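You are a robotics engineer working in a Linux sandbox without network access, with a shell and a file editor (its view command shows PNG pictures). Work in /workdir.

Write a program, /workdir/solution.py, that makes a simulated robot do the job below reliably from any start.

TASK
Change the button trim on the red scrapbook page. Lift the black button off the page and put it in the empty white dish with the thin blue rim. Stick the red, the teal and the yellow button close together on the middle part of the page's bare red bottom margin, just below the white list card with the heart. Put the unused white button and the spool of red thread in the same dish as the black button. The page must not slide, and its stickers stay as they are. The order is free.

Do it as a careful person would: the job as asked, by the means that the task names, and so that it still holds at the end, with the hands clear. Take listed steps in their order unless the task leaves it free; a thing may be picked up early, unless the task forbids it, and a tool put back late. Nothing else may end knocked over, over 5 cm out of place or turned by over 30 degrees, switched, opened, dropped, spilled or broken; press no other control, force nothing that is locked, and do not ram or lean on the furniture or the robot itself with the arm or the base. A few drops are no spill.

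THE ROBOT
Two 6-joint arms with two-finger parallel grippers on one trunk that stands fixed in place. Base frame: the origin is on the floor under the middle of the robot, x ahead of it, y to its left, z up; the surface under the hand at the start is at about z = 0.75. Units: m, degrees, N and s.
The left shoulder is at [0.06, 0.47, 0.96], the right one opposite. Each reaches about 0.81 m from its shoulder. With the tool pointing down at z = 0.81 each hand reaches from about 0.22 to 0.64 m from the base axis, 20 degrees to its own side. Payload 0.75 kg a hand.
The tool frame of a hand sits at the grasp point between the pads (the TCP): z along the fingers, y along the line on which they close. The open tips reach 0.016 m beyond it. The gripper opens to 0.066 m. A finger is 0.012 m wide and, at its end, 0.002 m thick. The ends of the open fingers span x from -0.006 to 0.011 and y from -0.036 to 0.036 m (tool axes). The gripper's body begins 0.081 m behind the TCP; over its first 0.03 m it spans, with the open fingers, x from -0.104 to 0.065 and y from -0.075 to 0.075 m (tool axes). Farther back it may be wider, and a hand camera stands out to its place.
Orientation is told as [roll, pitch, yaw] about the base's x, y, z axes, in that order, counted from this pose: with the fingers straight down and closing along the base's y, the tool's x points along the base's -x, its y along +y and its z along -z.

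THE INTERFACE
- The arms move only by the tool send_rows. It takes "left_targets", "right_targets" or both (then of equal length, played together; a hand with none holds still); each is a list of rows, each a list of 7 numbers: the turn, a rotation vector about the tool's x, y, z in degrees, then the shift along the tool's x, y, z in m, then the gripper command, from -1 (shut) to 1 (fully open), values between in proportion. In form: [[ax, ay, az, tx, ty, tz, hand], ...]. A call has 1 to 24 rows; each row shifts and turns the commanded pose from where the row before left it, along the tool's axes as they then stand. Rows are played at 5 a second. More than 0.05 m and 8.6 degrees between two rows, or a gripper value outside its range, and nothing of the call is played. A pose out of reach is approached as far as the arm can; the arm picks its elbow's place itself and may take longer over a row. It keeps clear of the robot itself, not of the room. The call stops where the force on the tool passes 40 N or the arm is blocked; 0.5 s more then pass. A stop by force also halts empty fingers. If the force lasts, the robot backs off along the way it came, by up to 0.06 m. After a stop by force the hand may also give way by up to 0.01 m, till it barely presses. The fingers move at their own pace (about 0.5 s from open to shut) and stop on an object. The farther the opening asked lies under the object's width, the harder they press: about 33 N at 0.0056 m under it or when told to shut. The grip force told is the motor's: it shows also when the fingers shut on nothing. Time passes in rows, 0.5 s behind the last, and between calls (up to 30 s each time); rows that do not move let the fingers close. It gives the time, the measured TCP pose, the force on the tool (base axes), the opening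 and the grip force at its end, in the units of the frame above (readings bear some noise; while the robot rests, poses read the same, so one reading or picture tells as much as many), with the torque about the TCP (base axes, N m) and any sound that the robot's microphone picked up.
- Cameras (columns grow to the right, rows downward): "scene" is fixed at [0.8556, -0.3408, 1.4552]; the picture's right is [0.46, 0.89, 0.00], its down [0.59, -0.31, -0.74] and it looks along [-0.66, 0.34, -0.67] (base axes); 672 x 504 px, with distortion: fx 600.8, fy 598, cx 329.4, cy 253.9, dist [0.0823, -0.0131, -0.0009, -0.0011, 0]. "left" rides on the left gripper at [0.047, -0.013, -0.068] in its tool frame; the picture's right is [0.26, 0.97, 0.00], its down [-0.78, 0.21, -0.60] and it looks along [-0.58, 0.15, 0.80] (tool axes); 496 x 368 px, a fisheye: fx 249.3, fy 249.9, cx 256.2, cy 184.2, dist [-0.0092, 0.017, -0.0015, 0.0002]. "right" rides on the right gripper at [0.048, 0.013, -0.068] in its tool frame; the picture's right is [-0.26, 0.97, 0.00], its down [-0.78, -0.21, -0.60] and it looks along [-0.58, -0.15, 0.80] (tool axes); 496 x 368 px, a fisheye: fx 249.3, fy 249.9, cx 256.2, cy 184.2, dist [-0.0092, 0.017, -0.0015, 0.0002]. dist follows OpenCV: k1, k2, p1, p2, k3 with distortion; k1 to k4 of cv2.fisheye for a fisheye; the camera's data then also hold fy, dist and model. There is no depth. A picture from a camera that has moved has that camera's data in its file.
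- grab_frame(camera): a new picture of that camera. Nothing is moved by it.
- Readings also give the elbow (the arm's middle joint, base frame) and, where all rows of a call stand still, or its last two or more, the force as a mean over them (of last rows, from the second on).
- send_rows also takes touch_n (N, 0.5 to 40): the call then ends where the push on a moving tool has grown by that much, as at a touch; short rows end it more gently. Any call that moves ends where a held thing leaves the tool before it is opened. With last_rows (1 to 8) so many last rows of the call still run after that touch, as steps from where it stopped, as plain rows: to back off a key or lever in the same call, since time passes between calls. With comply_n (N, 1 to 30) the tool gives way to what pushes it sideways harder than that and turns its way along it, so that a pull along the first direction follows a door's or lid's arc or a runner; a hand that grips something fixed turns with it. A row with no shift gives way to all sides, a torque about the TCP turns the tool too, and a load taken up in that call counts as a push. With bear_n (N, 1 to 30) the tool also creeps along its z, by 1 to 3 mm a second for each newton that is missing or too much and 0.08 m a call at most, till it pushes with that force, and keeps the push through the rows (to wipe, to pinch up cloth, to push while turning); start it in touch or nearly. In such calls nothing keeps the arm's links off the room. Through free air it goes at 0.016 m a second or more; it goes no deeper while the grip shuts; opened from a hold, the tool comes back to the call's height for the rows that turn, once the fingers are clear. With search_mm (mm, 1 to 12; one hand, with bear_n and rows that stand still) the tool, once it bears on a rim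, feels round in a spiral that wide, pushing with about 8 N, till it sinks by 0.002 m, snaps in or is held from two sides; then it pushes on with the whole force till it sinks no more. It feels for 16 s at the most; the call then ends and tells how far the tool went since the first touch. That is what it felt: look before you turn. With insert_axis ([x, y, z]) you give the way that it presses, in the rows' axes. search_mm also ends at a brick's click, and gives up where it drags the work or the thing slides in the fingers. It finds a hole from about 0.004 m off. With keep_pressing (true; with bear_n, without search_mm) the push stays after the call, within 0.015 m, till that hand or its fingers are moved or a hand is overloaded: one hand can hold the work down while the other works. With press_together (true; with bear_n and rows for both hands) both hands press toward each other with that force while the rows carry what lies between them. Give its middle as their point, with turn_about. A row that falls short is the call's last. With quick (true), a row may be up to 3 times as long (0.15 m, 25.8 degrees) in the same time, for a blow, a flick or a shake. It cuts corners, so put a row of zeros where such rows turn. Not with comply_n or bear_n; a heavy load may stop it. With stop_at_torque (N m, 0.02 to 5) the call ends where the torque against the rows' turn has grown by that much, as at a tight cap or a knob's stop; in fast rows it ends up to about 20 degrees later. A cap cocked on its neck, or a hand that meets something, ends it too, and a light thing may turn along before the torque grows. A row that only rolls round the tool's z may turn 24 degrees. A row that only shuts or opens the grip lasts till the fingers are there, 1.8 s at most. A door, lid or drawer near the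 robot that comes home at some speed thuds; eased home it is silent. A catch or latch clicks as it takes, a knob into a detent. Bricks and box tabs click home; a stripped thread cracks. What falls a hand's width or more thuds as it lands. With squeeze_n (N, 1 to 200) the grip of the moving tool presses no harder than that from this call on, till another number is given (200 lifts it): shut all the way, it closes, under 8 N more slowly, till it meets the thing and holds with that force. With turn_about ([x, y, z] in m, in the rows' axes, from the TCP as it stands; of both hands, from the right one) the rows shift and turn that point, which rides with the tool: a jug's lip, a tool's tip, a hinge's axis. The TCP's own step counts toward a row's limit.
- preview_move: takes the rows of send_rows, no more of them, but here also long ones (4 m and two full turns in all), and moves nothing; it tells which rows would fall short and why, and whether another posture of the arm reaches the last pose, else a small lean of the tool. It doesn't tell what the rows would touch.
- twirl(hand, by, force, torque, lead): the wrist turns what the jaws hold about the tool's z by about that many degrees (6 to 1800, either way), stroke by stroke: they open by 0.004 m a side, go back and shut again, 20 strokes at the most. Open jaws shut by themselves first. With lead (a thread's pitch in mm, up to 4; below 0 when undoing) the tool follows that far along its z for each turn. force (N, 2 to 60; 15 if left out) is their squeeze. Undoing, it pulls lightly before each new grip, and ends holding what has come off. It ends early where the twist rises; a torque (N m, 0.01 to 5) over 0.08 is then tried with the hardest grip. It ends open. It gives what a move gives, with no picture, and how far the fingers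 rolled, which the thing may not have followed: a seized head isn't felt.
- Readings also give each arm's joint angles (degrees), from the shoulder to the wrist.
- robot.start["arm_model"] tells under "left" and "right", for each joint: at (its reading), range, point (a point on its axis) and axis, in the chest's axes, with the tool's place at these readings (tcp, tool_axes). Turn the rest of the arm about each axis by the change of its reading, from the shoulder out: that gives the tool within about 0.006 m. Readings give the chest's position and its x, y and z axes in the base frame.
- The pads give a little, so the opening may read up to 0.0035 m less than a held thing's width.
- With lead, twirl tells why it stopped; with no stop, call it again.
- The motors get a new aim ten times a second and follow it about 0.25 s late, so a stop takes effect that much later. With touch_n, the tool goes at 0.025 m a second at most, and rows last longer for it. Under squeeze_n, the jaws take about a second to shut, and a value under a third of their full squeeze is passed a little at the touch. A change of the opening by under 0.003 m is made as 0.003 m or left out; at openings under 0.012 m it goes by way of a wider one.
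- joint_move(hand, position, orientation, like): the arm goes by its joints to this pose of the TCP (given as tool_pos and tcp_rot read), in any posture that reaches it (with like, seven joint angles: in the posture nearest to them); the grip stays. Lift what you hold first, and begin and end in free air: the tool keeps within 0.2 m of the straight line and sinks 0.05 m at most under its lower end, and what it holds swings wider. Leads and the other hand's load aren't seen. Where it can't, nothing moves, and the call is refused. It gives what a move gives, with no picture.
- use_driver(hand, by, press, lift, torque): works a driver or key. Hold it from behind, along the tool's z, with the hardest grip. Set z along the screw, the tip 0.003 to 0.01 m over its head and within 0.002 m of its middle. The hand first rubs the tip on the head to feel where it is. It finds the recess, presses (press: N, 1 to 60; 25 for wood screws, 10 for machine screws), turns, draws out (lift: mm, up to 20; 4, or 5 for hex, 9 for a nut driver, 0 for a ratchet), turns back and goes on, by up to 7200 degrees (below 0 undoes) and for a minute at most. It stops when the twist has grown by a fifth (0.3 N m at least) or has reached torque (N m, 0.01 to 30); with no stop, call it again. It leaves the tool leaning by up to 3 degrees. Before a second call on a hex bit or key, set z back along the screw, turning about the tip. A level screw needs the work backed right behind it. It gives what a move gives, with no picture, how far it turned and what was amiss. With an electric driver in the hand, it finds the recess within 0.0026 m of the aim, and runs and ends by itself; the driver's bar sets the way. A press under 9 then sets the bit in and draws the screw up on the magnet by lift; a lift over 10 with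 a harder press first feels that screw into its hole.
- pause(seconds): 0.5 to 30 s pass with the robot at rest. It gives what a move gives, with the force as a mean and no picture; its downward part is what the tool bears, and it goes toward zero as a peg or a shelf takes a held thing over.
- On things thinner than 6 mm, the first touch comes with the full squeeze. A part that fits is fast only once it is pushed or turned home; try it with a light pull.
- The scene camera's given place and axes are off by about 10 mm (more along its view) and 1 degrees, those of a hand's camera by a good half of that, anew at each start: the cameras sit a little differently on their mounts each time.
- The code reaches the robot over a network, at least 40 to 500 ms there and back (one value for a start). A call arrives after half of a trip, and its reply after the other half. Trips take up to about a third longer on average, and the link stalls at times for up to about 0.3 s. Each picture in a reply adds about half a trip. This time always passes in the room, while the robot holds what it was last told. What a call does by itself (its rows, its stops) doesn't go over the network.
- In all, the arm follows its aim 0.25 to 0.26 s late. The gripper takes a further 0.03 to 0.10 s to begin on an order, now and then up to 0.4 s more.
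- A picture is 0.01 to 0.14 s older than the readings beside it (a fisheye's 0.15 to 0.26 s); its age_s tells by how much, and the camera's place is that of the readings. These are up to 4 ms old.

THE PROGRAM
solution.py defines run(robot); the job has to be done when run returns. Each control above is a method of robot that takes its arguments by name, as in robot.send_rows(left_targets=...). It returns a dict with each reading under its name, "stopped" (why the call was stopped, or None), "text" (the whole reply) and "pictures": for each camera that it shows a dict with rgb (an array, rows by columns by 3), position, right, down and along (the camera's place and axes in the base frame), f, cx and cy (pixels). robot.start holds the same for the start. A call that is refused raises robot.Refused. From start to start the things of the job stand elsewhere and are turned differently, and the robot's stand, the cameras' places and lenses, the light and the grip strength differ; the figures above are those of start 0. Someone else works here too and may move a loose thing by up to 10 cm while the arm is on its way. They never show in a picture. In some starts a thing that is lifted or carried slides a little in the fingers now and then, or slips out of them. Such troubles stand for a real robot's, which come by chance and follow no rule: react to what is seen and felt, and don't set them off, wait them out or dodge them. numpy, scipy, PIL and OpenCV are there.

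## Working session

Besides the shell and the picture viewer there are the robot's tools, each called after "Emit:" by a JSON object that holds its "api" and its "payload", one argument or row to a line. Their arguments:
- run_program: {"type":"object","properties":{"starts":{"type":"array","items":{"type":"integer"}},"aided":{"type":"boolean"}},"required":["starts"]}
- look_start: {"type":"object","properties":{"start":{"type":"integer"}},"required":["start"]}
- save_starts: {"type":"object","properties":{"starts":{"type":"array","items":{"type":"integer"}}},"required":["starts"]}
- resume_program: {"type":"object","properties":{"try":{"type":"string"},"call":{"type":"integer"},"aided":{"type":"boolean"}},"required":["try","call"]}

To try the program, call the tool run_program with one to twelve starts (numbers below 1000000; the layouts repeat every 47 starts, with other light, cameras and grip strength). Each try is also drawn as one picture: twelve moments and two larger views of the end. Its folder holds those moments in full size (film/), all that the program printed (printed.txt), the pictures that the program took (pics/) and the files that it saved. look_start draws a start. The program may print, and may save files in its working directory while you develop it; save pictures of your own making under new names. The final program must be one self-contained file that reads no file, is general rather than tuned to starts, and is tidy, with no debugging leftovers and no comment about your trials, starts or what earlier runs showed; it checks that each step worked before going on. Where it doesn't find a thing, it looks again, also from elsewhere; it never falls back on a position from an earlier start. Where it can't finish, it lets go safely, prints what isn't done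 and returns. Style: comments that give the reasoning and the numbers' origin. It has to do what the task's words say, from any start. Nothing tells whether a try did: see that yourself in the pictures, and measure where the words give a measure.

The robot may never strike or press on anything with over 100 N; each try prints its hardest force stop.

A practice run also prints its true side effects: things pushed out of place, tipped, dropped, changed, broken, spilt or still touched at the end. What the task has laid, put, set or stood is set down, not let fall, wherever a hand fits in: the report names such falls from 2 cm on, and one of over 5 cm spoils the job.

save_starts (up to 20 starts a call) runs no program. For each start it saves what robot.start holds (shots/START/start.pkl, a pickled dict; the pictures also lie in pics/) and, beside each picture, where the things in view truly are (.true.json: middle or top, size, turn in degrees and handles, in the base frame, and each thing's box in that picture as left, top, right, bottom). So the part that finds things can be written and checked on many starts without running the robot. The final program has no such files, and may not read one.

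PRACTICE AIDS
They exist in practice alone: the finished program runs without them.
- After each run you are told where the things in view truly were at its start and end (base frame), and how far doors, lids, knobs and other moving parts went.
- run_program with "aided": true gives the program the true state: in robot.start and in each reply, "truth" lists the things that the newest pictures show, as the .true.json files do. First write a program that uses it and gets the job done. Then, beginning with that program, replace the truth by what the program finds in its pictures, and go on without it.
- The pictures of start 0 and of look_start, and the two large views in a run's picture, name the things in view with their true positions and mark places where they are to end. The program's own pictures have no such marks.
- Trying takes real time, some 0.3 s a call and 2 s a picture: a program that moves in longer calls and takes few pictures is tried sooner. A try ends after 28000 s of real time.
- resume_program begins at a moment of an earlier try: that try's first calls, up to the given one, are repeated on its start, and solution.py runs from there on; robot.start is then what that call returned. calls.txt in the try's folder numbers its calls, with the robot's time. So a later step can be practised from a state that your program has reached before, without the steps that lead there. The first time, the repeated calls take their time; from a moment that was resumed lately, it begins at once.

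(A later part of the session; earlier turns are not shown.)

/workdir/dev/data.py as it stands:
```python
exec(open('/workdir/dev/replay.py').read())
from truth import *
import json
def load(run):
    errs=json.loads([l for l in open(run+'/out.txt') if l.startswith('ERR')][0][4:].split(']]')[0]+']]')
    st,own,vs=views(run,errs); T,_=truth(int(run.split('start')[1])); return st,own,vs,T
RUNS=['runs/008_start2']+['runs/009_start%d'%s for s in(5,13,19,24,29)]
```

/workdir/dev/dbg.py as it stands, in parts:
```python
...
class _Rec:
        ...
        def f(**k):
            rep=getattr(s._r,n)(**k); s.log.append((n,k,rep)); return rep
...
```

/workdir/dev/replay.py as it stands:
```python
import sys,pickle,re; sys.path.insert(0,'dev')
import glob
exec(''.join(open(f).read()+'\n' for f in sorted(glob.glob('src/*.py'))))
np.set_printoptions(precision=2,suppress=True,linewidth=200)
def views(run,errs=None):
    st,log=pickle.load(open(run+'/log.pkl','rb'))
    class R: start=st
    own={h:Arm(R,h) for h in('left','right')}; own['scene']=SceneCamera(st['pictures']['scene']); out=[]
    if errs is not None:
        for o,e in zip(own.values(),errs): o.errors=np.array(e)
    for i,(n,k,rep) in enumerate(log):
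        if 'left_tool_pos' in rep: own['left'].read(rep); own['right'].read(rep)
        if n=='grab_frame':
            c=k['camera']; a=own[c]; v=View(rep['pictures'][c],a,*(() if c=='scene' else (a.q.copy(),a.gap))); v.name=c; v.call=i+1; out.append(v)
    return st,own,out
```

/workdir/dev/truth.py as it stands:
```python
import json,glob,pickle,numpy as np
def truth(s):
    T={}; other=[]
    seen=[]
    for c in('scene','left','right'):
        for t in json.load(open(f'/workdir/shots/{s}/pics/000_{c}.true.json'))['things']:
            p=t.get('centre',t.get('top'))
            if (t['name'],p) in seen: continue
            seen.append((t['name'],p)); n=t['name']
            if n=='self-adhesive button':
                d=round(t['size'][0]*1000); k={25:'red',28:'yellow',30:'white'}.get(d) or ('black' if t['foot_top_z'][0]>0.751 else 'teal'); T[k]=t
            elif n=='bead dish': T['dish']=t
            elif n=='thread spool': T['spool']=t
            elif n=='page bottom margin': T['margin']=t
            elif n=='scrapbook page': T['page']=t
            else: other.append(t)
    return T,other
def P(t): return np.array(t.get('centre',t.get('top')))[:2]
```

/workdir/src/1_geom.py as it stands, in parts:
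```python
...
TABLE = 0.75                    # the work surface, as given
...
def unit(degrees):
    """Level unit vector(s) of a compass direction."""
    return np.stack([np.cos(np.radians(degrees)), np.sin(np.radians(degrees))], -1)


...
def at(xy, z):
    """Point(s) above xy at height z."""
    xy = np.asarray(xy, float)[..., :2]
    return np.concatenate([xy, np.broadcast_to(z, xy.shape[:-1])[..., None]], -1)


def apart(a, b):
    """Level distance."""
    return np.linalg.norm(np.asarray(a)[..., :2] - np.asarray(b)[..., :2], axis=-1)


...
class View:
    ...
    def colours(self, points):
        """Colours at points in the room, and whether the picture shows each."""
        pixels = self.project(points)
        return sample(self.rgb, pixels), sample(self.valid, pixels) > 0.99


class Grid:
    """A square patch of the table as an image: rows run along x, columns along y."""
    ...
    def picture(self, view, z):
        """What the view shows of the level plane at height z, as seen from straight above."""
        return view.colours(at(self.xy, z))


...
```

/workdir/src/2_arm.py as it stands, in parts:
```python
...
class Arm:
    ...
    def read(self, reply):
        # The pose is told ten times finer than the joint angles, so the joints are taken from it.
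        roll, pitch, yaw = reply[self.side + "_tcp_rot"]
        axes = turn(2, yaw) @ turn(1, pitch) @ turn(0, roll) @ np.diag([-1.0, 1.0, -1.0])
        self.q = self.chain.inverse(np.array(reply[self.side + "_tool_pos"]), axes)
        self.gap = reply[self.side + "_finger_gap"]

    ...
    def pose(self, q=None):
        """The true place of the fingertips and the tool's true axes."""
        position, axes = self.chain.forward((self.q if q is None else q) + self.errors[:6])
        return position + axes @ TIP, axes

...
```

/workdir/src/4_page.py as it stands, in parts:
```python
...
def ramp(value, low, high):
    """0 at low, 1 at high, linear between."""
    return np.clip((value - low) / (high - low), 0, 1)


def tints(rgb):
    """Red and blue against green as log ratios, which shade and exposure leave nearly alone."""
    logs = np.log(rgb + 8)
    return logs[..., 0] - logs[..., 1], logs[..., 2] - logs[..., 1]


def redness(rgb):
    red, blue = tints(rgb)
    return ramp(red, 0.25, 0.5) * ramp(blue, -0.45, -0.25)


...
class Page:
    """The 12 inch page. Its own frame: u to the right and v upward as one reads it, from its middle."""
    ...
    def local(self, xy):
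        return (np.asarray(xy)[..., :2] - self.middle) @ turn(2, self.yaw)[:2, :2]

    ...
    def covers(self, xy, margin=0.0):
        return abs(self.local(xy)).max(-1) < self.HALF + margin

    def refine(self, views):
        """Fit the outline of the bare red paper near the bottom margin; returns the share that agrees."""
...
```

```bash
cd /workdir && cat > src/5_things.py <<'E'
# ---------------------------------------------------------------- the loose things

class Flat:
    """A view flattened at one height, in millimetres, for asking what lies around every second point of it."""

    RIM = 60        # the widest circle that is asked for

    def __init__(self, view, grid, z):
        self.view, self.xy = view, grid.xy[::2, ::2]
        rgb, valid = grid.picture(view, z)
        rgb[~valid] = np.nan
        self.red, self.blue = tints(rgb)
        # Log brightness, 0 for the white table, which fills the brightest tenth of any picture.
        self.light = np.log((rgb.max(-1) + 8) / np.percentile(view.rgb.max(-1), 90))
        rays = at(self.xy, z) - view.position
        distance = np.linalg.norm(rays, axis=-1)
        self.pixel = distance * np.sqrt(distance / abs(rays[..., 2])) / view.focal[0]       # what a pixel covers

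    def around(self, image, radius, count=24):
        """The image's values at count places on a circle about each point, along the first axis."""
        padded, (rows, columns) = np.pad(image, self.RIM, constant_values=np.nan), image.shape
        steps = self.RIM + np.round(1000 * radius * unit(np.arange(count) * 360 / count)).astype(int)
        return np.stack([padded[i:i + rows:2, j:j + columns:2] for i, j in steps])

    def tinted(self, tint):
        """1 where the colour is the given one; lamps and cameras shift a grey by 0.1, a colour by 0.25."""
        slack = 0.25 if any(tint) else 0.17
        return ramp(np.hypot(self.red - tint[0], self.blue - tint[1]), 1.8 * slack, slack)

    def darkest(self):
        return cv2.erode(np.nan_to_num(self.light, nan=9), np.ones((3, 3))) + 0 * self.light


def share(evidence):
    """Mean over a circle; NaN where less than half of the circle is in view."""
    count = np.isfinite(evidence).sum(0)
    return np.nansum(evidence, 0) / np.where(2 * count >= len(evidence), count, np.nan)


class Thing:
    """Something round. xy is where it was last seen, floor the height that it stands on."""

    HOLES = 0.0     # the radius within which its holes lie

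    def __init__(self, name, diameter, height):
        self.name, self.radius, self.height = name, diameter / 2, height
        self.xy, self.floor = None, TABLE

    @property
    def top(self):
        return self.floor + self.height

    def surface(self, distance):
        """The height of its top at this distance from its middle."""
        return self.top

    def locate(self, views, middle, half, page, avoid=()):
        """Its likeliest place within a patch and how likely that is, from 0 to 1; sharper views count more."""
        grid = Grid(middle, np.asarray(half) + self.radius + 0.006, 0.001)
        total, weights = 0, 1e-9
        for view in views:
            flat = Flat(view, grid, self.top)
            likeness = self.likeness(flat, page)
            weight = np.isfinite(likeness) * np.minimum(0.0012 / flat.pixel, 1) ** 3
            total, weights = total + np.nan_to_num(likeness) * weight, weights + weight
        score = total / (weights + 0.05) * (abs(flat.xy - np.asarray(middle)[:2]) <= half).all(-1)
        for spot in avoid:
            score[apart(flat.xy, spot) < 0.015] = 0
        best = np.unravel_index(score.argmax(), score.shape)
        return flat.xy[best], score[best]

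    def centre(self, view, xy, z):
        """Its middle to a fraction of a millimetre: the centroid of its holes, with its top at height z."""
        for _ in range(3):
            grid = Grid(xy, self.HOLES + 0.0015, 0.0002)
            rgb, valid = grid.picture(view, z)
            light, near = np.log(rgb.max(-1) + 8), valid & (apart(grid.xy, xy) < self.HOLES + 0.0015)
            if not near.any():
                break
            darkness = np.percentile(light[near], 70) - light
            weights = near * np.maximum(darkness - 0.4 * darkness[near].max(), 0) + 1e-9
            xy = np.average(grid.xy.reshape(-1, 2), 0, weights.ravel())
        return xy


class Button(Thing):
    """5.5 mm thick, with four holes 2.3 mm wide on a radius of 3.8 mm. tint is as tints() gives it."""

    HOLES = 0.005

    def __init__(self, name, diameter, tint, dark=False):
        super().__init__(name, diameter, 0.0055)
        self.tint, self.dark = tint, dark

    def likeness(self, flat, page):
        bright = ramp(flat.light, -1.3, -0.95)
        colour = flat.tinted(self.tint) * (1 - bright if self.dark else np.maximum(bright, any(self.tint)))
        inner, outer = 0.68 * self.radius, 1.15 * self.radius
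        face = flat.around(flat.light, inner)
        if self.dark or any(self.tint):
            outline = 1 - flat.around(colour, outer + 0.003)
        else:       # white on white: only the shade around it shows
            outline = ramp(face - flat.around(flat.darkest(), outer), 0.03, 0.1) * flat.around(colour, outer + 0.006)
        depth = share(face) - flat.around(flat.darkest(), 0.0038)
        holes = ramp(depth.reshape(4, 6, *depth.shape[1:]).min(0).max(0), 0.08, 0.3)
        plain = share(flat.around(colour, inner) * ramp(abs(face - share(face)), 0.3, 0.15))
        # On the page its colour is no sign, since the print has all colours: there the holes have to show.
        printed = page.covers(flat.xy, 0.005) & (not self.dark)
        return np.where(printed, plain ** 3 * holes, plain * share(outline) ** 2 * (0.7 + 0.3 * np.nan_to_num(holes)))


class Spool(Thing):
    """Standing: a white top with one hole 6.5 mm wide, above the red thread."""

    HOLES = 0.0035

    def likeness(self, flat, page):
        face = flat.around(flat.light, 0.009)
        plain = share(flat.around(flat.tinted((0, 0)) * ramp(flat.light, -1.5, -1.1), 0.009) * ramp(abs(face - share(face)), 0.3, 0.15))
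        depth = share(face) - flat.around(flat.light, 0.001, 4).max(0)
        # Seen aslant, the thread shows beside the top; from straight above, the hole is black.
        toward = flat.view.position[:2] - flat.xy
        slant = np.linalg.norm(toward, axis=-1) / (flat.view.position[2] - self.top)
        flank = flat.xy + 0.012 * toward / (np.linalg.norm(toward, axis=-1)[..., None] + 1e-9)
        rgb, seen = flat.view.colours(at(flank, self.floor + 0.014))
        return plain * np.where(seen & (slant > 0.25), redness(rgb) * ramp(depth, 0.03, 0.2), ramp(depth, 0.5, 1.0))


class Dish(Thing):
    """A shallow white bowl; found by touch, its flat bottom is 8 mm above the table and 60 mm wide."""

    BOTTOM, FLAT = 0.008, 0.03

    def surface(self, distance):
        return self.floor + np.interp(distance, (self.FLAT, self.radius), (self.BOTTOM, self.height))

    def likeness(self, flat, page):
        white = flat.tinted((0, 0)) * ramp(flat.light, -1.6, -1.2)
        inside, farther_in = flat.around(flat.light, self.radius - 0.0055, 36), flat.around(flat.light, self.radius - 0.0105, 36)
        rim = ramp(inside - flat.around(flat.darkest(), self.radius - 0.001, 36), 0.04, 0.14) * ramp(abs(inside - farther_in), 0.2, 0.1)
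        return share(rim * flat.around(white, self.radius - 0.0055, 36)) ** 2 * np.nan_to_num(share(flat.around(white, 0.038)), nan=1)

    def centre(self, view, xy, z):
        return xy
E
cat > dev/tdet.py <<'E'
exec(open('dev/data.py').read())
import time
def things(): return dict(black=Button('black',0.023,(0,0),True),red=Button('red',0.025,(0.98,0.08)),teal=Button('teal',0.023,(-0.49,0.05)),yellow=Button('yellow',0.028,(0.25,-0.89)),white=Button('white',0.030,(0,0)),spool=Spool('spool',0.028,0.043),dish=Dish('dish',0.11,0.024))
if __name__=='__main__':
  for run in RUNS:
    st,own,vs,T=load(run); page=Page(vs[:13]); page.refine(vs[:13]); t=time.time(); print(run)
    for sub,tag in((vs[:13],'all'),(vs[:1],'scene'),(vs[1:13],'hands')):
        row='  %5s'%tag
        for k,th in things().items():
            xy,sc=th.locate(sub,(0.45,0),np.array([0.28,0.45]),page); ok=apart(xy,P(T[k]))<0.015
            xy2,s2=th.locate(sub,(0.45,0),np.array([0.28,0.45]),page,[xy])
            row+=' %s %s%.2f/%.2f'%(k,'' if ok else 'BAD%s'%xy,sc,s2)
        print(row,'%.0fs'%(time.time()-t))
E
python3 dev/tdet.py
```

```text
runs/008_start2
    all black 0.80/0.16 red 0.66/0.44 teal 0.83/0.14 yellow 0.71/0.15 white BAD[0.65 0.27]0.92/0.85 spool 0.99/0.42 dish 0.93/0.17 36s
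  scene black 0.91/0.19 red 0.54/0.53 teal 0.85/0.14 yellow 0.62/0.11 white BAD[0.6  0.26]0.86/0.85 spool 0.78/0.65 dish 0.79/0.24 38s
  hands black 0.77/0.18 red 0.68/0.45 teal 0.82/0.11 yellow 0.71/0.15 white BAD[0.65 0.27]0.92/0.84 spool 0.99/0.42 dish 0.93/0.17 70s
runs/009_start5
    all black 0.70/0.16 red 0.50/0.45 teal 0.85/0.22 yellow 0.95/0.16 white BAD[0.7  0.23]0.85/0.81 spool 0.98/0.33 dish 0.89/0.27 32s
  scene black 0.88/0.22 red BAD[ 0.35 -0.09]0.62/0.59 teal 0.70/0.15 yellow 0.92/0.14 white BAD[0.7  0.08]0.92/0.92 spool 0.90/0.75 dish 0.86/0.27 34s
  hands black 0.67/0.14 red 0.49/0.44 teal 0.85/0.25 yellow 0.94/0.16 white BAD[0.65 0.21]0.91/0.89 spool 0.98/0.39 dish 0.93/0.11 64s
runs/009_start13
    all black 0.68/0.27 red 0.67/0.44 teal 0.85/0.25 yellow 0.89/0.14 white BAD[0.54 0.16]0.91/0.86 spool 0.80/0.62 dish 0.96/0.27 32s
  scene black 0.56/0.24 red 0.56/0.26 teal 0.59/0.13 yellow 0.53/0.11 white BAD[0.59 0.18]0.88/0.87 spool BAD[0.6  0.14]0.67/0.65 dish 0.65/0.17 34s
  hands black 0.68/0.27 red 0.68/0.45 teal 0.85/0.25 yellow 0.89/0.14 white BAD[0.54 0.15]0.94/0.93 spool 0.86/0.45 dish 0.98/0.27 62s
runs/009_start19
    all black 0.62/0.17 red 0.71/0.41 teal 0.58/0.11 yellow 0.74/0.12 white BAD[ 0.49 -0.27]0.90/0.86 spool 0.85/0.51 dish 0.58/0.17 31s
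  scene black 0.84/0.12 red BAD[ 0.26 -0.01]0.51/0.14 teal 0.58/0.20 yellow 0.15/0.08 white BAD[ 0.73 -0.11]0.90/0.89 spool BAD[ 0.55 -0.35]0.91/0.75 dish 0.86/0.18 33s
  hands black 0.58/0.18 red 0.74/0.42 teal 0.42/0.10 yellow 0.76/0.12 white BAD[ 0.49 -0.27]0.90/0.87 spool 0.90/0.51 dish 0.54/0.16 62s
runs/009_start24
    all black 0.85/0.24 red 0.68/0.42 teal 0.89/0.27 yellow 0.66/0.13 white BAD[ 0.54 -0.15]0.92/0.91 spool 0.97/0.36 dish 0.94/0.27 32s
  scene black 0.47/0.18 red BAD[ 0.32 -0.25]0.62/0.20 teal 0.40/0.20 yellow BAD[0.55 0.05]0.02/0.01 white BAD[ 0.54 -0.15]0.81/0.66 spool 0.90/0.66 dish BAD[0.7  0.24]0.11/0.11 34s
  hands black 0.86/0.25 red 0.71/0.42 teal 0.89/0.27 yellow 0.70/0.14 white BAD[ 0.54 -0.15]0.97/0.93 spool 0.96/0.57 dish 0.97/0.29 63s
runs/009_start29
    all black 0.81/0.27 red 0.55/0.44 teal 0.75/0.27 yellow 0.85/0.15 white BAD[0.5  0.15]0.85/0.84 spool 0.88/0.57 dish 0.97/0.16 31s
  scene black 0.64/0.23 red 0.50/0.33 teal 0.48/0.11 yellow 0.69/0.18 white BAD[ 0.5  -0.11]0.90/0.81 spool 0.79/0.65 dish 0.76/0.15 33s
  hands black 0.82/0.29 red 0.54/0.45 teal 0.75/0.29 yellow 0.86/0.15 white BAD[0.63 0.16]0.93/0.93 spool 0.90/0.57 dish 0.97/0.17 60s
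```

```bash
cd /workdir && python3 - <<'E'
s=open('src/5_things.py').read()
a=s.index('    def tinted(self, tint):'); b=s.index('    def darkest')
s=s[:a]+'''    def tinted(self, tint):
        """1 where the colour has the given hue, though gloss may halve its strength; no tint stands for grey."""
        strength = np.hypot(*tint)
        if not strength:
            return ramp(np.hypot(self.red, self.blue), 0.3, 0.17)       # lamps and cameras tinge a grey by 0.1
        along, across = (self.red * tint[0] + self.blue * tint[1]) / strength, (self.red * tint[1] - self.blue * tint[0]) / strength
        return ramp(along / strength, 0.3, 0.5) * ramp(abs(across), 0.35, 0.2)

'''+s[b:]
a=s.index('        depth = share(face) - flat.around(flat.darkest(), 0.0038)'); b=s.index('class Spool')
s=s[:a]+'''        # Four dark spots a quarter turn apart, at any of six turns, with the face's own colour between them.
        spots = flat.around(flat.darkest(), 0.0038).reshape(4, 6, *face.shape[1:]).max(0)
        between = np.roll(flat.around(flat.light, 0.0038), 3, 0).reshape(4, 6, *face.shape[1:]).mean(0)
        holes = ramp((np.minimum(between, share(face)) - spots).max(0), 0.05, 0.3)
        plain = share(flat.around(colour, inner) * ramp(abs(face - share(face)), 0.3, 0.15))
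        # On the page its colour is no sign, since the print has all colours: there the holes have to show.
        printed = page.covers(flat.xy, 0.005) & (not self.dark)
        bold = share(flat.around(colour, 0.45 * self.radius + 0.002) * flat.around(colour, 0.85 * self.radius)) * (1 if any(self.tint) else share(outline))
        return np.where(printed, 0.7 * (plain * bold) ** 4 * holes, plain * share(outline) ** 2 * (0.7 + 0.3 * np.nan_to_num(holes)))


'''+s[b:]
a=s.index("        flank = flat.xy + 0.012"); b=s.index('class Dish')
s=s[:a]+'''        toward /= np.linalg.norm(toward, axis=-1)[..., None] + 1e-9
        (thread, seen), (left, _), (right, _) = (
            flat.view.colours(at(flat.xy + 0.012 * toward + aside * toward[..., ::-1] * (1, -1), self.floor + 0.014))
            for aside in (0, 0.02, -0.02))
        thread = redness(thread) * (1 - 0.6 * np.maximum(redness(left), redness(right)))
        likeness = plain * np.where(seen & (slant > 0.25), thread * ramp(depth, 0.03, 0.2), ramp(depth, 0.5, 1.0))
        return likeness * np.where(page.covers(flat.xy), 0.6, 1)


'''+s[b:]
open('src/5_things.py','w').write(s)
s=open('dev/tdet.py').read()
s=s.replace("((vs[:13],'all'),(vs[:1],'scene'),(vs[1:13],'hands'))","((vs[:13],'all'),(vs[:1],'scene'))").replace("row+=' %s %s%.2f/%.2f'%(k,'' if ok else 'BAD%s'%xy,sc,s2)","row+=' %s %s%.2f/%.2f%s'%(k,'' if ok else 'BAD%s'%xy,sc,s2,(page.local(xy2)*1e3).round() if s2>0.35 else '')")
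s=s.replace("for run in RUNS:","for run in RUNS[int(sys.argv[1])::2]:")
open('dev/tdet.py','w').write(s)
E
python3 dev/tdet.py 0 > /tmp/a.txt & python3 dev/tdet.py 1 > /tmp/b.txt; wait; cat /tmp/a.txt /tmp/b.txt
```

```text
runs/008_start2
    all black 0.80/0.16 red 0.70/0.44[ 225. -337.] teal 0.83/0.12 yellow 0.81/0.14 white 0.44/0.30 spool 0.99/0.16 dish 0.93/0.17 35s
  scene black 0.91/0.19 red 0.69/0.43[ 231. -341.] teal 0.85/0.12 yellow 0.62/0.13 white 0.32/0.26 spool 0.78/0.39[-22. -42.] dish 0.79/0.24 37s
runs/009_start13
    all black 0.67/0.27 red 0.69/0.41[ 202. -421.] teal 0.83/0.18 yellow 0.87/0.20 white 0.48/0.41[-376.  -81.] spool 0.80/0.31 dish 0.96/0.27 33s
  scene black 0.58/0.24 red 0.56/0.24 teal 0.58/0.14 yellow 0.53/0.12 white 0.24/0.20 spool 0.65/0.40[-107.  -48.] dish 0.65/0.16 35s
runs/009_start24
    all black 0.86/0.23 red 0.70/0.41[-381. -139.] teal 0.88/0.32 yellow 0.70/0.22 white 0.39/0.39[-264.   55.] spool 0.97/0.36[-326. -124.] dish 0.94/0.27 32s
  scene black 0.46/0.17 red BAD[ 0.32 -0.25]0.58/0.16 teal 0.43/0.22 yellow BAD[ 0.71 -0.18]0.01/0.00 white 0.48/0.25 spool 0.90/0.23 dish BAD[0.7  0.24]0.11/0.10 34s
runs/009_start5
    all black 0.70/0.17 red 0.73/0.43[ 213. -381.] teal 0.87/0.13 yellow 0.94/0.15 white 0.70/0.34 spool 0.98/0.33 dish 0.89/0.27 34s
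  scene black 0.86/0.22 red 0.62/0.58[ 209. -386.] teal 0.71/0.12 yellow 0.92/0.14 white 0.89/0.28 spool 0.90/0.51[ -45. -453.] dish 0.86/0.27 37s
runs/009_start19
    all black 0.62/0.15 red 0.76/0.43[ 134. -431.] teal 0.58/0.08 yellow 0.87/0.13 white 0.52/0.43[-142. -800.] spool 0.85/0.33 dish 0.58/0.17 33s
  scene black 0.83/0.12 red 0.53/0.44[ 139. -441.] teal 0.58/0.07 yellow 0.59/0.13 white 0.50/0.32 spool 0.75/0.55[137.   4.] dish 0.86/0.18 36s
runs/009_start29
    all black 0.78/0.27 red 0.66/0.45[ 111. -390.] teal 0.76/0.24 yellow 0.84/0.15 white 0.43/0.34 spool 0.88/0.30 dish 0.97/0.16 33s
  scene black 0.56/0.23 red 0.50/0.31 teal 0.51/0.06 yellow 0.69/0.15 white 0.45/0.30 spool 0.79/0.44[154. -55.] dish 0.76/0.15 35s
```

```bash
cd /workdir && python3 - <<'E'
import sys; sys.argv=['x']; __name__='x'
exec(open('dev/tdet.py').read())
w=things()['white']; rad=np.array([0,2,4,7,10,12,14,15,16,17,18,20,23,28])/1000
print(rad*1000)
for run in RUNS[:5]:
    st,own,vs,T=load(run); page=Page(vs[:1] if '24' not in run else vs[:13]); c,_=w.locate(vs,P(T['white']),0.008,page)
    for v in vs:
        xy,sc=w.locate([v],c,0.004,page); rgb,ok=v.colours(at(xy+rad[:,None,None]*unit(np.arange(0,360,15)),0.7555))
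        if ok.mean()<0.9: continue
        L=np.log(rgb.max(-1)+8); L-=L[3:5].mean(); f=Flat(v,Grid(xy,0.002,0.001),0.7555)
        if f.pixel.mean()<0.0023: print(run[-2:],v.name[0],'%.1f %.2f'%(f.pixel.mean()*1e3,sc),(np.median(L,1)*100).round().astype(int),(np.percentile(L[7:11].min(0),[25,75])*100).round())
E
```

```text
[ 0.  2.  4.  7. 10. 12. 14. 15. 16. 17. 18. 20. 23. 28.]
t2 r 1.6 0.62 [ -5  -6  -8   0   1  -4 -12 -14 -15 -14 -13 -11  -8  -5] [-20. -10.]
t2 r 1.3 0.37 [-9 -5 -2  2  0  0 -4 -7 -8 -8 -7 -5 -1  1] [-14.  -6.]
t2 r 1.6 0.54 [ -3  -4  -2   2   0  -2 -12 -14 -14 -12 -11  -6  -3   0] [-30. -10.]
t2 l 2.1 0.43 [ -7  -7  -4   1   2  -3 -14 -13 -13 -10  -9  -6  -4   1] [-34.  -7.]
t2 r 1.0 0.86 [  1  -3 -12   0  -1  -7 -18 -19 -20 -19 -17 -11  -7  -4] [-41. -13.]
t2 r 0.8 0.94 [ -4  -7 -18  -1   0  -6  -6 -15 -17 -17 -14  -8  -3   0] [-23. -16.]
t2 r 0.5 0.95 [  1   1 -16   1   0 -14  -5 -21 -24 -20 -17  -8  -1   0] [-33. -22.]
t2 r 1.0 0.00 [ 1  0  0  0  0  0  0  0  0  0  0  0  0 -2] [-2.  1.]
t5 s 1.4 0.90 [  1  -2 -14   0   0  -2  -6  -9 -14 -15 -12  -7  -3   0] [-25. -12.]
t5 r 1.5 0.26 [  2  -1  -3   1   2  -4  -9 -10  -9  -7  -6  -4  -1   2] [-11.  -6.]
t5 r 1.1 0.84 [  0  -2  -3   0   0   0  -9 -11 -16 -15 -12  -7  -2   1] [-25.  -9.]
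t5 r 1.1 0.88 [  2  -2 -15   1   0  -2 -14 -10 -20 -18 -14 -10  -5  -4] [-38.  -6.]
t5 r 1.4 0.90 [  2  -4 -15   0   0 -10 -15 -20 -19 -18 -17 -15 -10  -6] [-44. -13.]
t5 l 1.9 0.37 [-10  -4  -6   1   1  -4 -13 -15 -14 -10  -9  -4  -1   0] [-37.  -8.]
t5 l 1.7 0.44 [-10  -6  -2   1   2  -4 -11 -17 -14 -10  -7  -4  -2   2] [-32.  -9.]
t5 r 1.1 0.58 [  2  -1 -17   0   0  -1 -13 -11 -18 -16 -13  -7  -4   0] [-28.  -6.]
t5 r 0.9 0.59 [  0  -1 -10   0   0  -2 -12 -13 -18 -15 -11  -3   0   0] [-41.  -6.]
t5 r 0.8 0.95 [  3   3 -16   1   1  -4  -3 -16 -18 -18 -19 -15 -10  -9] [-32. -12.]
t5 r 0.5 0.86 [  0  -2  -4   2   2  -4 -14 -12 -17 -16 -13  -3   3   3] [-32. -16.]
13 r 1.1 0.43 [-13  -2  -2   1   0  -1  -8 -12 -16 -15 -11  -6  -2   1] [-23.  -8.]
13 r 1.2 0.59 [  0  -6 -10   0   1  -4 -15 -15 -15 -13 -10  -8  -3  -1] [-32. -13.]
13 r 1.4 0.69 [ -2  -5  -6   1   1  -6 -17 -18 -17 -14 -13 -10  -5  -2] [-27. -13.]
13 l 1.7 0.54 [ -1  -9 -10   0   1  -7 -19 -20 -14 -12 -11  -9  -5  -3] [-42. -11.]
13 l 2.1 0.16 [ -5  -6 -10   0   1  -4  -7  -6  -5  -7  -6  -4  -2   0] [-35.  -2.]
13 r 1.0 0.73 [ -1  -6 -17   0  -1  -6 -15 -15 -19 -18 -16  -9  -4  -3] [-35. -10.]
13 r 0.8 0.81 [  1  -3  -8   0   0  -5 -21 -21 -21 -18 -12  -9  -5  -4] [-41. -11.]
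13 r 0.8 0.95 [  2  -1  -9   0  -1  -3  -6 -11 -16 -16 -13  -9  -3  -1] [-20. -14.]
13 r 0.5 0.90 [ -1  -2 -10   0  -2  -5  -5 -14 -22 -19 -14  -8  -3  -2] [-27. -15.]
19 s 1.8 0.49 [ -3  -7  -6   1   0  -4 -10 -12 -13 -14 -14 -10  -5  -1] [-24.  -8.]
19 l 1.5 0.40 [ -1  -6 -11   0   0  -3 -11 -11 -10  -9  -8  -5  -2   0] [-25.  -5.]
19 l 1.4 0.45 [ -2  -6  -8   1   1  -3 -13 -17 -14 -10  -8  -3   1   4] [-46.  -8.]
19 l 1.0 0.40 [  1  -4  -4   1   1  -1 -11 -14 -11  -8  -6  -2   2   3] [-35.  -8.]
19 l 1.1 0.43 [ -5  -7  -7   0   0  -2 -15 -12 -12 -11 -10  -5   0   2] [-26. -10.]
19 r 1.4 0.70 [  1  -2  -9   1   0  -1  -3  -9 -11 -11  -9  -6   0   4] [-16. -10.]
19 r 1.4 0.93 [  0  -6  -8   0   0  -9 -19 -18 -18 -17 -15 -13  -7  -5] [-28. -14.]
19 r 1.1 0.76 [  1  -3 -11   1   0  -3  -6 -10  -9  -9  -7  -5   0   3] [-14. -10.]
19 l 2.1 0.35 [  1  -5  -6   2   2  -2 -10 -15 -14  -9  -6  -2   2   4] [-50.  -6.]
19 r 0.7 0.00 [-1 -2 -1 -1  1  1  3  4  5  6  6  7  8 10] [-2.  7.]
19 r 0.8 0.94 [  1  -1 -10   0  -1  -4  -4 -13 -16 -14 -11  -5   0   3] [-21. -15.]
19 r 0.5 0.95 [  1   2  -8   1  -1  -3  -5 -19 -20 -17 -12  -4   1  -2] [-26. -20.]
24 s 1.5 0.48 [ -9  -6  -3   1   0  -3  -9 -15 -14 -12  -8  -4   1   3] [-26.  -8.]
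24 r 1.5 0.62 [  0  -5  -7   1   0  -4  -8 -10 -10  -8  -7  -4   1   3] [-15.  -8.]
24 r 1.9 0.47 [ -6  -3  -2   1   0  -8 -16 -17 -13  -9  -8  -7  -5  -3] [-21. -11.]
24 r 1.7 0.21 [-9 -5 -2  2  1 -3 -8 -9 -9 -6 -2  0  2  4] [-22.  -5.]
24 r 2.0 0.41 [ -8  -4  -7   1   2  -4 -12 -15 -14  -9  -7  -3   0   2] [-34. -10.]
24 r 1.3 0.52 [ -9  -3  -1   1   1  -4 -15 -21 -17 -10  -8  -4   0   2] [-32. -12.]
24 r 0.8 0.77 [ -1  -2  -3   1   0   0 -11 -11 -10 -10  -8  -2   5   9] [-15.  -9.]
24 r 0.5 0.76 [  6   3  -5   4   1   0 -13  -9 -11 -12  -8   0   5   7] [-23.  -8.]
```

```bash
cd /workdir && python3 - <<'E'
s=open('src/5_things.py').read()
a=s.index('        bright = ramp(flat.light, -1.3, -0.95)'); b=s.index('class Spool')
s=s[:a]+'''        colour, darkest, white = flat.tinted(self.tint), flat.darkest(), not (self.dark or any(self.tint))
        if not any(self.tint):
            colour *= abs(self.dark - ramp(flat.light, -1.3, -0.95))
        face = flat.around(flat.light, 0.0078)
        plain = share(flat.around(colour, 0.0078) * flat.around(colour, 0.75 * self.radius) * ramp(abs(face - share(face)), 0.3, 0.15))
        if white:       # white on white shows only by the ring of shade around it, 5 to 20 % deep
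            beyond = flat.around(flat.light, self.radius + 0.01)
            shade = np.minimum(face, beyond + 0.04) - flat.around(darkest, self.radius + 0.001)
            outline = share(ramp(shade, 0.02, 0.07) * ramp(abs(beyond - share(beyond)), 0.4, 0.2))
            plain *= outline * ramp(share(face) - share(flat.around(darkest, 0.003)), 0.01, 0.06)
        else:
            outline = share(1 - flat.around(colour, self.radius + 0.005))
        # Four dark spots a quarter turn apart, at any of six turns, with the face's own colour between them.
        spots = flat.around(darkest, 0.0038).reshape(4, 6, *face.shape[1:]).max(0)
        between = np.roll(flat.around(flat.light, 0.0038), 3, 0).reshape(4, 6, *face.shape[1:]).mean(0)
        holes = np.nan_to_num(ramp((np.minimum(between, share(face)) - spots).max(0), 0.05, 0.3))
        # The page's print has all colours, so there the holes have to show.
        unprinted = ~page.covers(flat.xy, 0.005) | self.dark
        return np.maximum(unprinted * plain * outline ** 2 * (0.7 + 0.3 * holes), 0.7 * plain ** 4 * holes)


'''+s[b:]
s=s.replace("apart(flat.xy, spot) < 0.015","apart(flat.xy, spot) < 0.02")
open('src/5_things.py','w').write(s)
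s=open('dev/tdet.py').read()
s=s.replace("th.locate(sub,(0.45,0),np.array([0.28,0.45]),page,[xy])","th.locate(sub,(0.45,0),np.array([0.28,0.45]),page,[xy,P(T['spool'])])").replace("if s2>0.35","if s2>0.3")
open('dev/tdet.py','w').write(s)
E
python3 dev/tdet.py 0 > /tmp/a.txt & python3 dev/tdet.py 1 > /tmp/b.txt; wait; cat /tmp/a.txt /tmp/b.txt | sed 's/ dish.*//'
cat > dev/tnear.py <<'E'
__name__='x'
exec(open('dev/tdet.py').read())
for run in RUNS:
    st,own,vs,T=load(run); page=Page(vs[:13]); page.refine(vs[:13]); row=run[-7:]
    for k,th in things().items():
        if k=='black': th.floor=0.7516
        near=sorted([v for v in vs[13:] if apart(v.owner.pose(v.q)[0],P(T[k]))<0.016],key=lambda v:-v.position[2])[:2]; row+=' | '+k[0]; cs=[]
        for v in near:
            xy,sc=th.locate([v],P(T[k]),0.12,page); _,s2=th.locate([v],P(T[k]),0.12,page,[xy]); cs.append(th.centre(v,xy,th.top)); row+=' %.2f/%.2f%s'%(sc,s2,'' if apart(xy,P(T[k]))<0.012 else '!')
        row+=' %.1f'%(apart(cs[0],cs[-1])*1e3) if cs else ''
    print(row)
E
python3 dev/tnear.py
```

```text
runs/008_start2
    all black 0.79/0.12 red 0.69/0.14 teal 0.83/0.11 yellow 0.80/0.10 white 0.60/0.15 spool 0.99/0.16
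  scene black 0.90/0.19 red 0.69/0.16 teal 0.85/0.11 yellow 0.62/0.08 white 0.36/0.05 spool 0.78/0.39[-22. -42.]
runs/009_start13
    all black 0.67/0.20 red 0.67/0.40[-379. -137.] teal 0.82/0.14 yellow 0.87/0.14 white 0.67/0.36[158.  -4.] spool 0.80/0.31[-207.   -1.]
  scene black 0.57/0.18 red 0.56/0.22 teal 0.58/0.12 yellow 0.53/0.08 white 0.26/0.06 spool 0.65/0.40[-107.  -48.]
runs/009_start24
    all black 0.83/0.23 red 0.69/0.45[-381. -139.] teal 0.88/0.31[393.  71.] yellow 0.69/0.15 white 0.59/0.20 spool 0.97/0.36[-326. -124.]
  scene black 0.45/0.28 red BAD[ 0.32 -0.25]0.58/0.16 teal 0.43/0.21 yellow BAD[0.55 0.06]0.02/0.00 white 0.65/0.13 spool 0.90/0.23
runs/009_start5
    all black 0.65/0.13 red 0.72/0.14 teal 0.87/0.08 yellow 0.94/0.12 white 0.84/0.15 spool 0.98/0.33[-327. -130.]
  scene black 0.86/0.23 red 0.62/0.16 teal 0.71/0.08 yellow 0.92/0.11 white 0.93/0.21 spool 0.90/0.51[ -45. -453.]
runs/009_start19
    all black 0.55/0.11 red 0.75/0.12 teal 0.58/0.03 yellow 0.86/0.07 white 0.69/0.09 spool 0.85/0.30[139.  40.]
  scene black 0.80/0.12 red 0.52/0.22 teal 0.58/0.06 yellow 0.59/0.06 white 0.61/0.05 spool 0.75/0.55[137.   4.]
runs/009_start29
    all black 0.73/0.23 red 0.64/0.42[-382. -138.] teal 0.76/0.19 yellow 0.84/0.11 white 0.53/0.14 spool 0.88/0.30[-146.  103.]
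  scene black 0.54/0.21 red 0.50/0.25 teal 0.51/0.04 yellow 0.69/0.08 white 0.52/0.14 spool 0.79/0.44[154. -55.]
_start2 | b 0.67/0.02 0.92/0.02 1.7 | r 0.95/0.03 0.95/0.02 0.7 | t 0.95/0.00 0.95/0.00 1.4 | y 0.95/0.08 0.95/0.11 0.9 | w 0.95/0.07 0.95/0.09 0.6 | s 0.95/0.06 0.95/0.02 0.1 | d 0.95/0.12 0.95/0.11 2.0
_start5 | b 0.95/0.01 0.95/0.00 1.1 | r 0.95/0.03 0.93/0.04 0.7 | t 0.67/0.00 0.00/0.00! 187.9 | y 0.95/0.09 0.95/0.09 0.4 | w 0.95/0.09 0.95/0.05 0.7 | s 0.95/0.00 0.95/0.03 0.3 | d 0.95/0.24 0.89/0.27 0.0
start13 | b 0.95/0.08 0.92/0.06 1.1 | r 0.95/0.02 0.95/0.02 1.8 | t 0.95/0.00 0.95/0.03 1.1 | y 0.95/0.09 0.95/0.09 1.0 | w 0.95/0.04 0.95/0.03 0.7 | s 0.76/0.00 0.81/0.46 0.2 | d 0.95/0.13 0.95/0.12 0.0
start19 | b 0.95/0.17 0.88/0.35 0.3 | r 0.95/0.02 0.95/0.03 0.7 | t 0.95/0.02 0.95/0.07 0.6 | y 0.95/0.08 0.95/0.11 0.5 | w 0.95/0.01 0.95/0.12 1.3 | s 0.95/0.04 0.95/0.00 0.7 | d 0.95/0.08 0.90/0.22 2.0
start24 | b 0.76/0.07 0.95/0.04 0.3 | r 0.95/0.02 0.95/0.07 1.5 | t 0.95/0.00 0.95/0.00 0.4 | y 0.95/0.09 0.95/0.14 0.6 | w 0.84/0.06 0.95/0.07 0.3 | s 0.95/0.00 0.95/0.06 0.8 | d 0.95/0.08 0.95/0.14 2.0
start29 | b 0.95/0.02 0.95/0.01 0.9 | r 0.95/0.03 0.95/0.06 0.6 | t 0.43/0.00 0.93/0.00 5.3 | y 0.95/0.09 0.95/0.08 0.8 | w 0.95/0.04 0.95/0.20 0.4 | s 0.83/0.00 0.80/0.00 0.6 | d 0.95/0.11 0.83/0.12 2.0
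```

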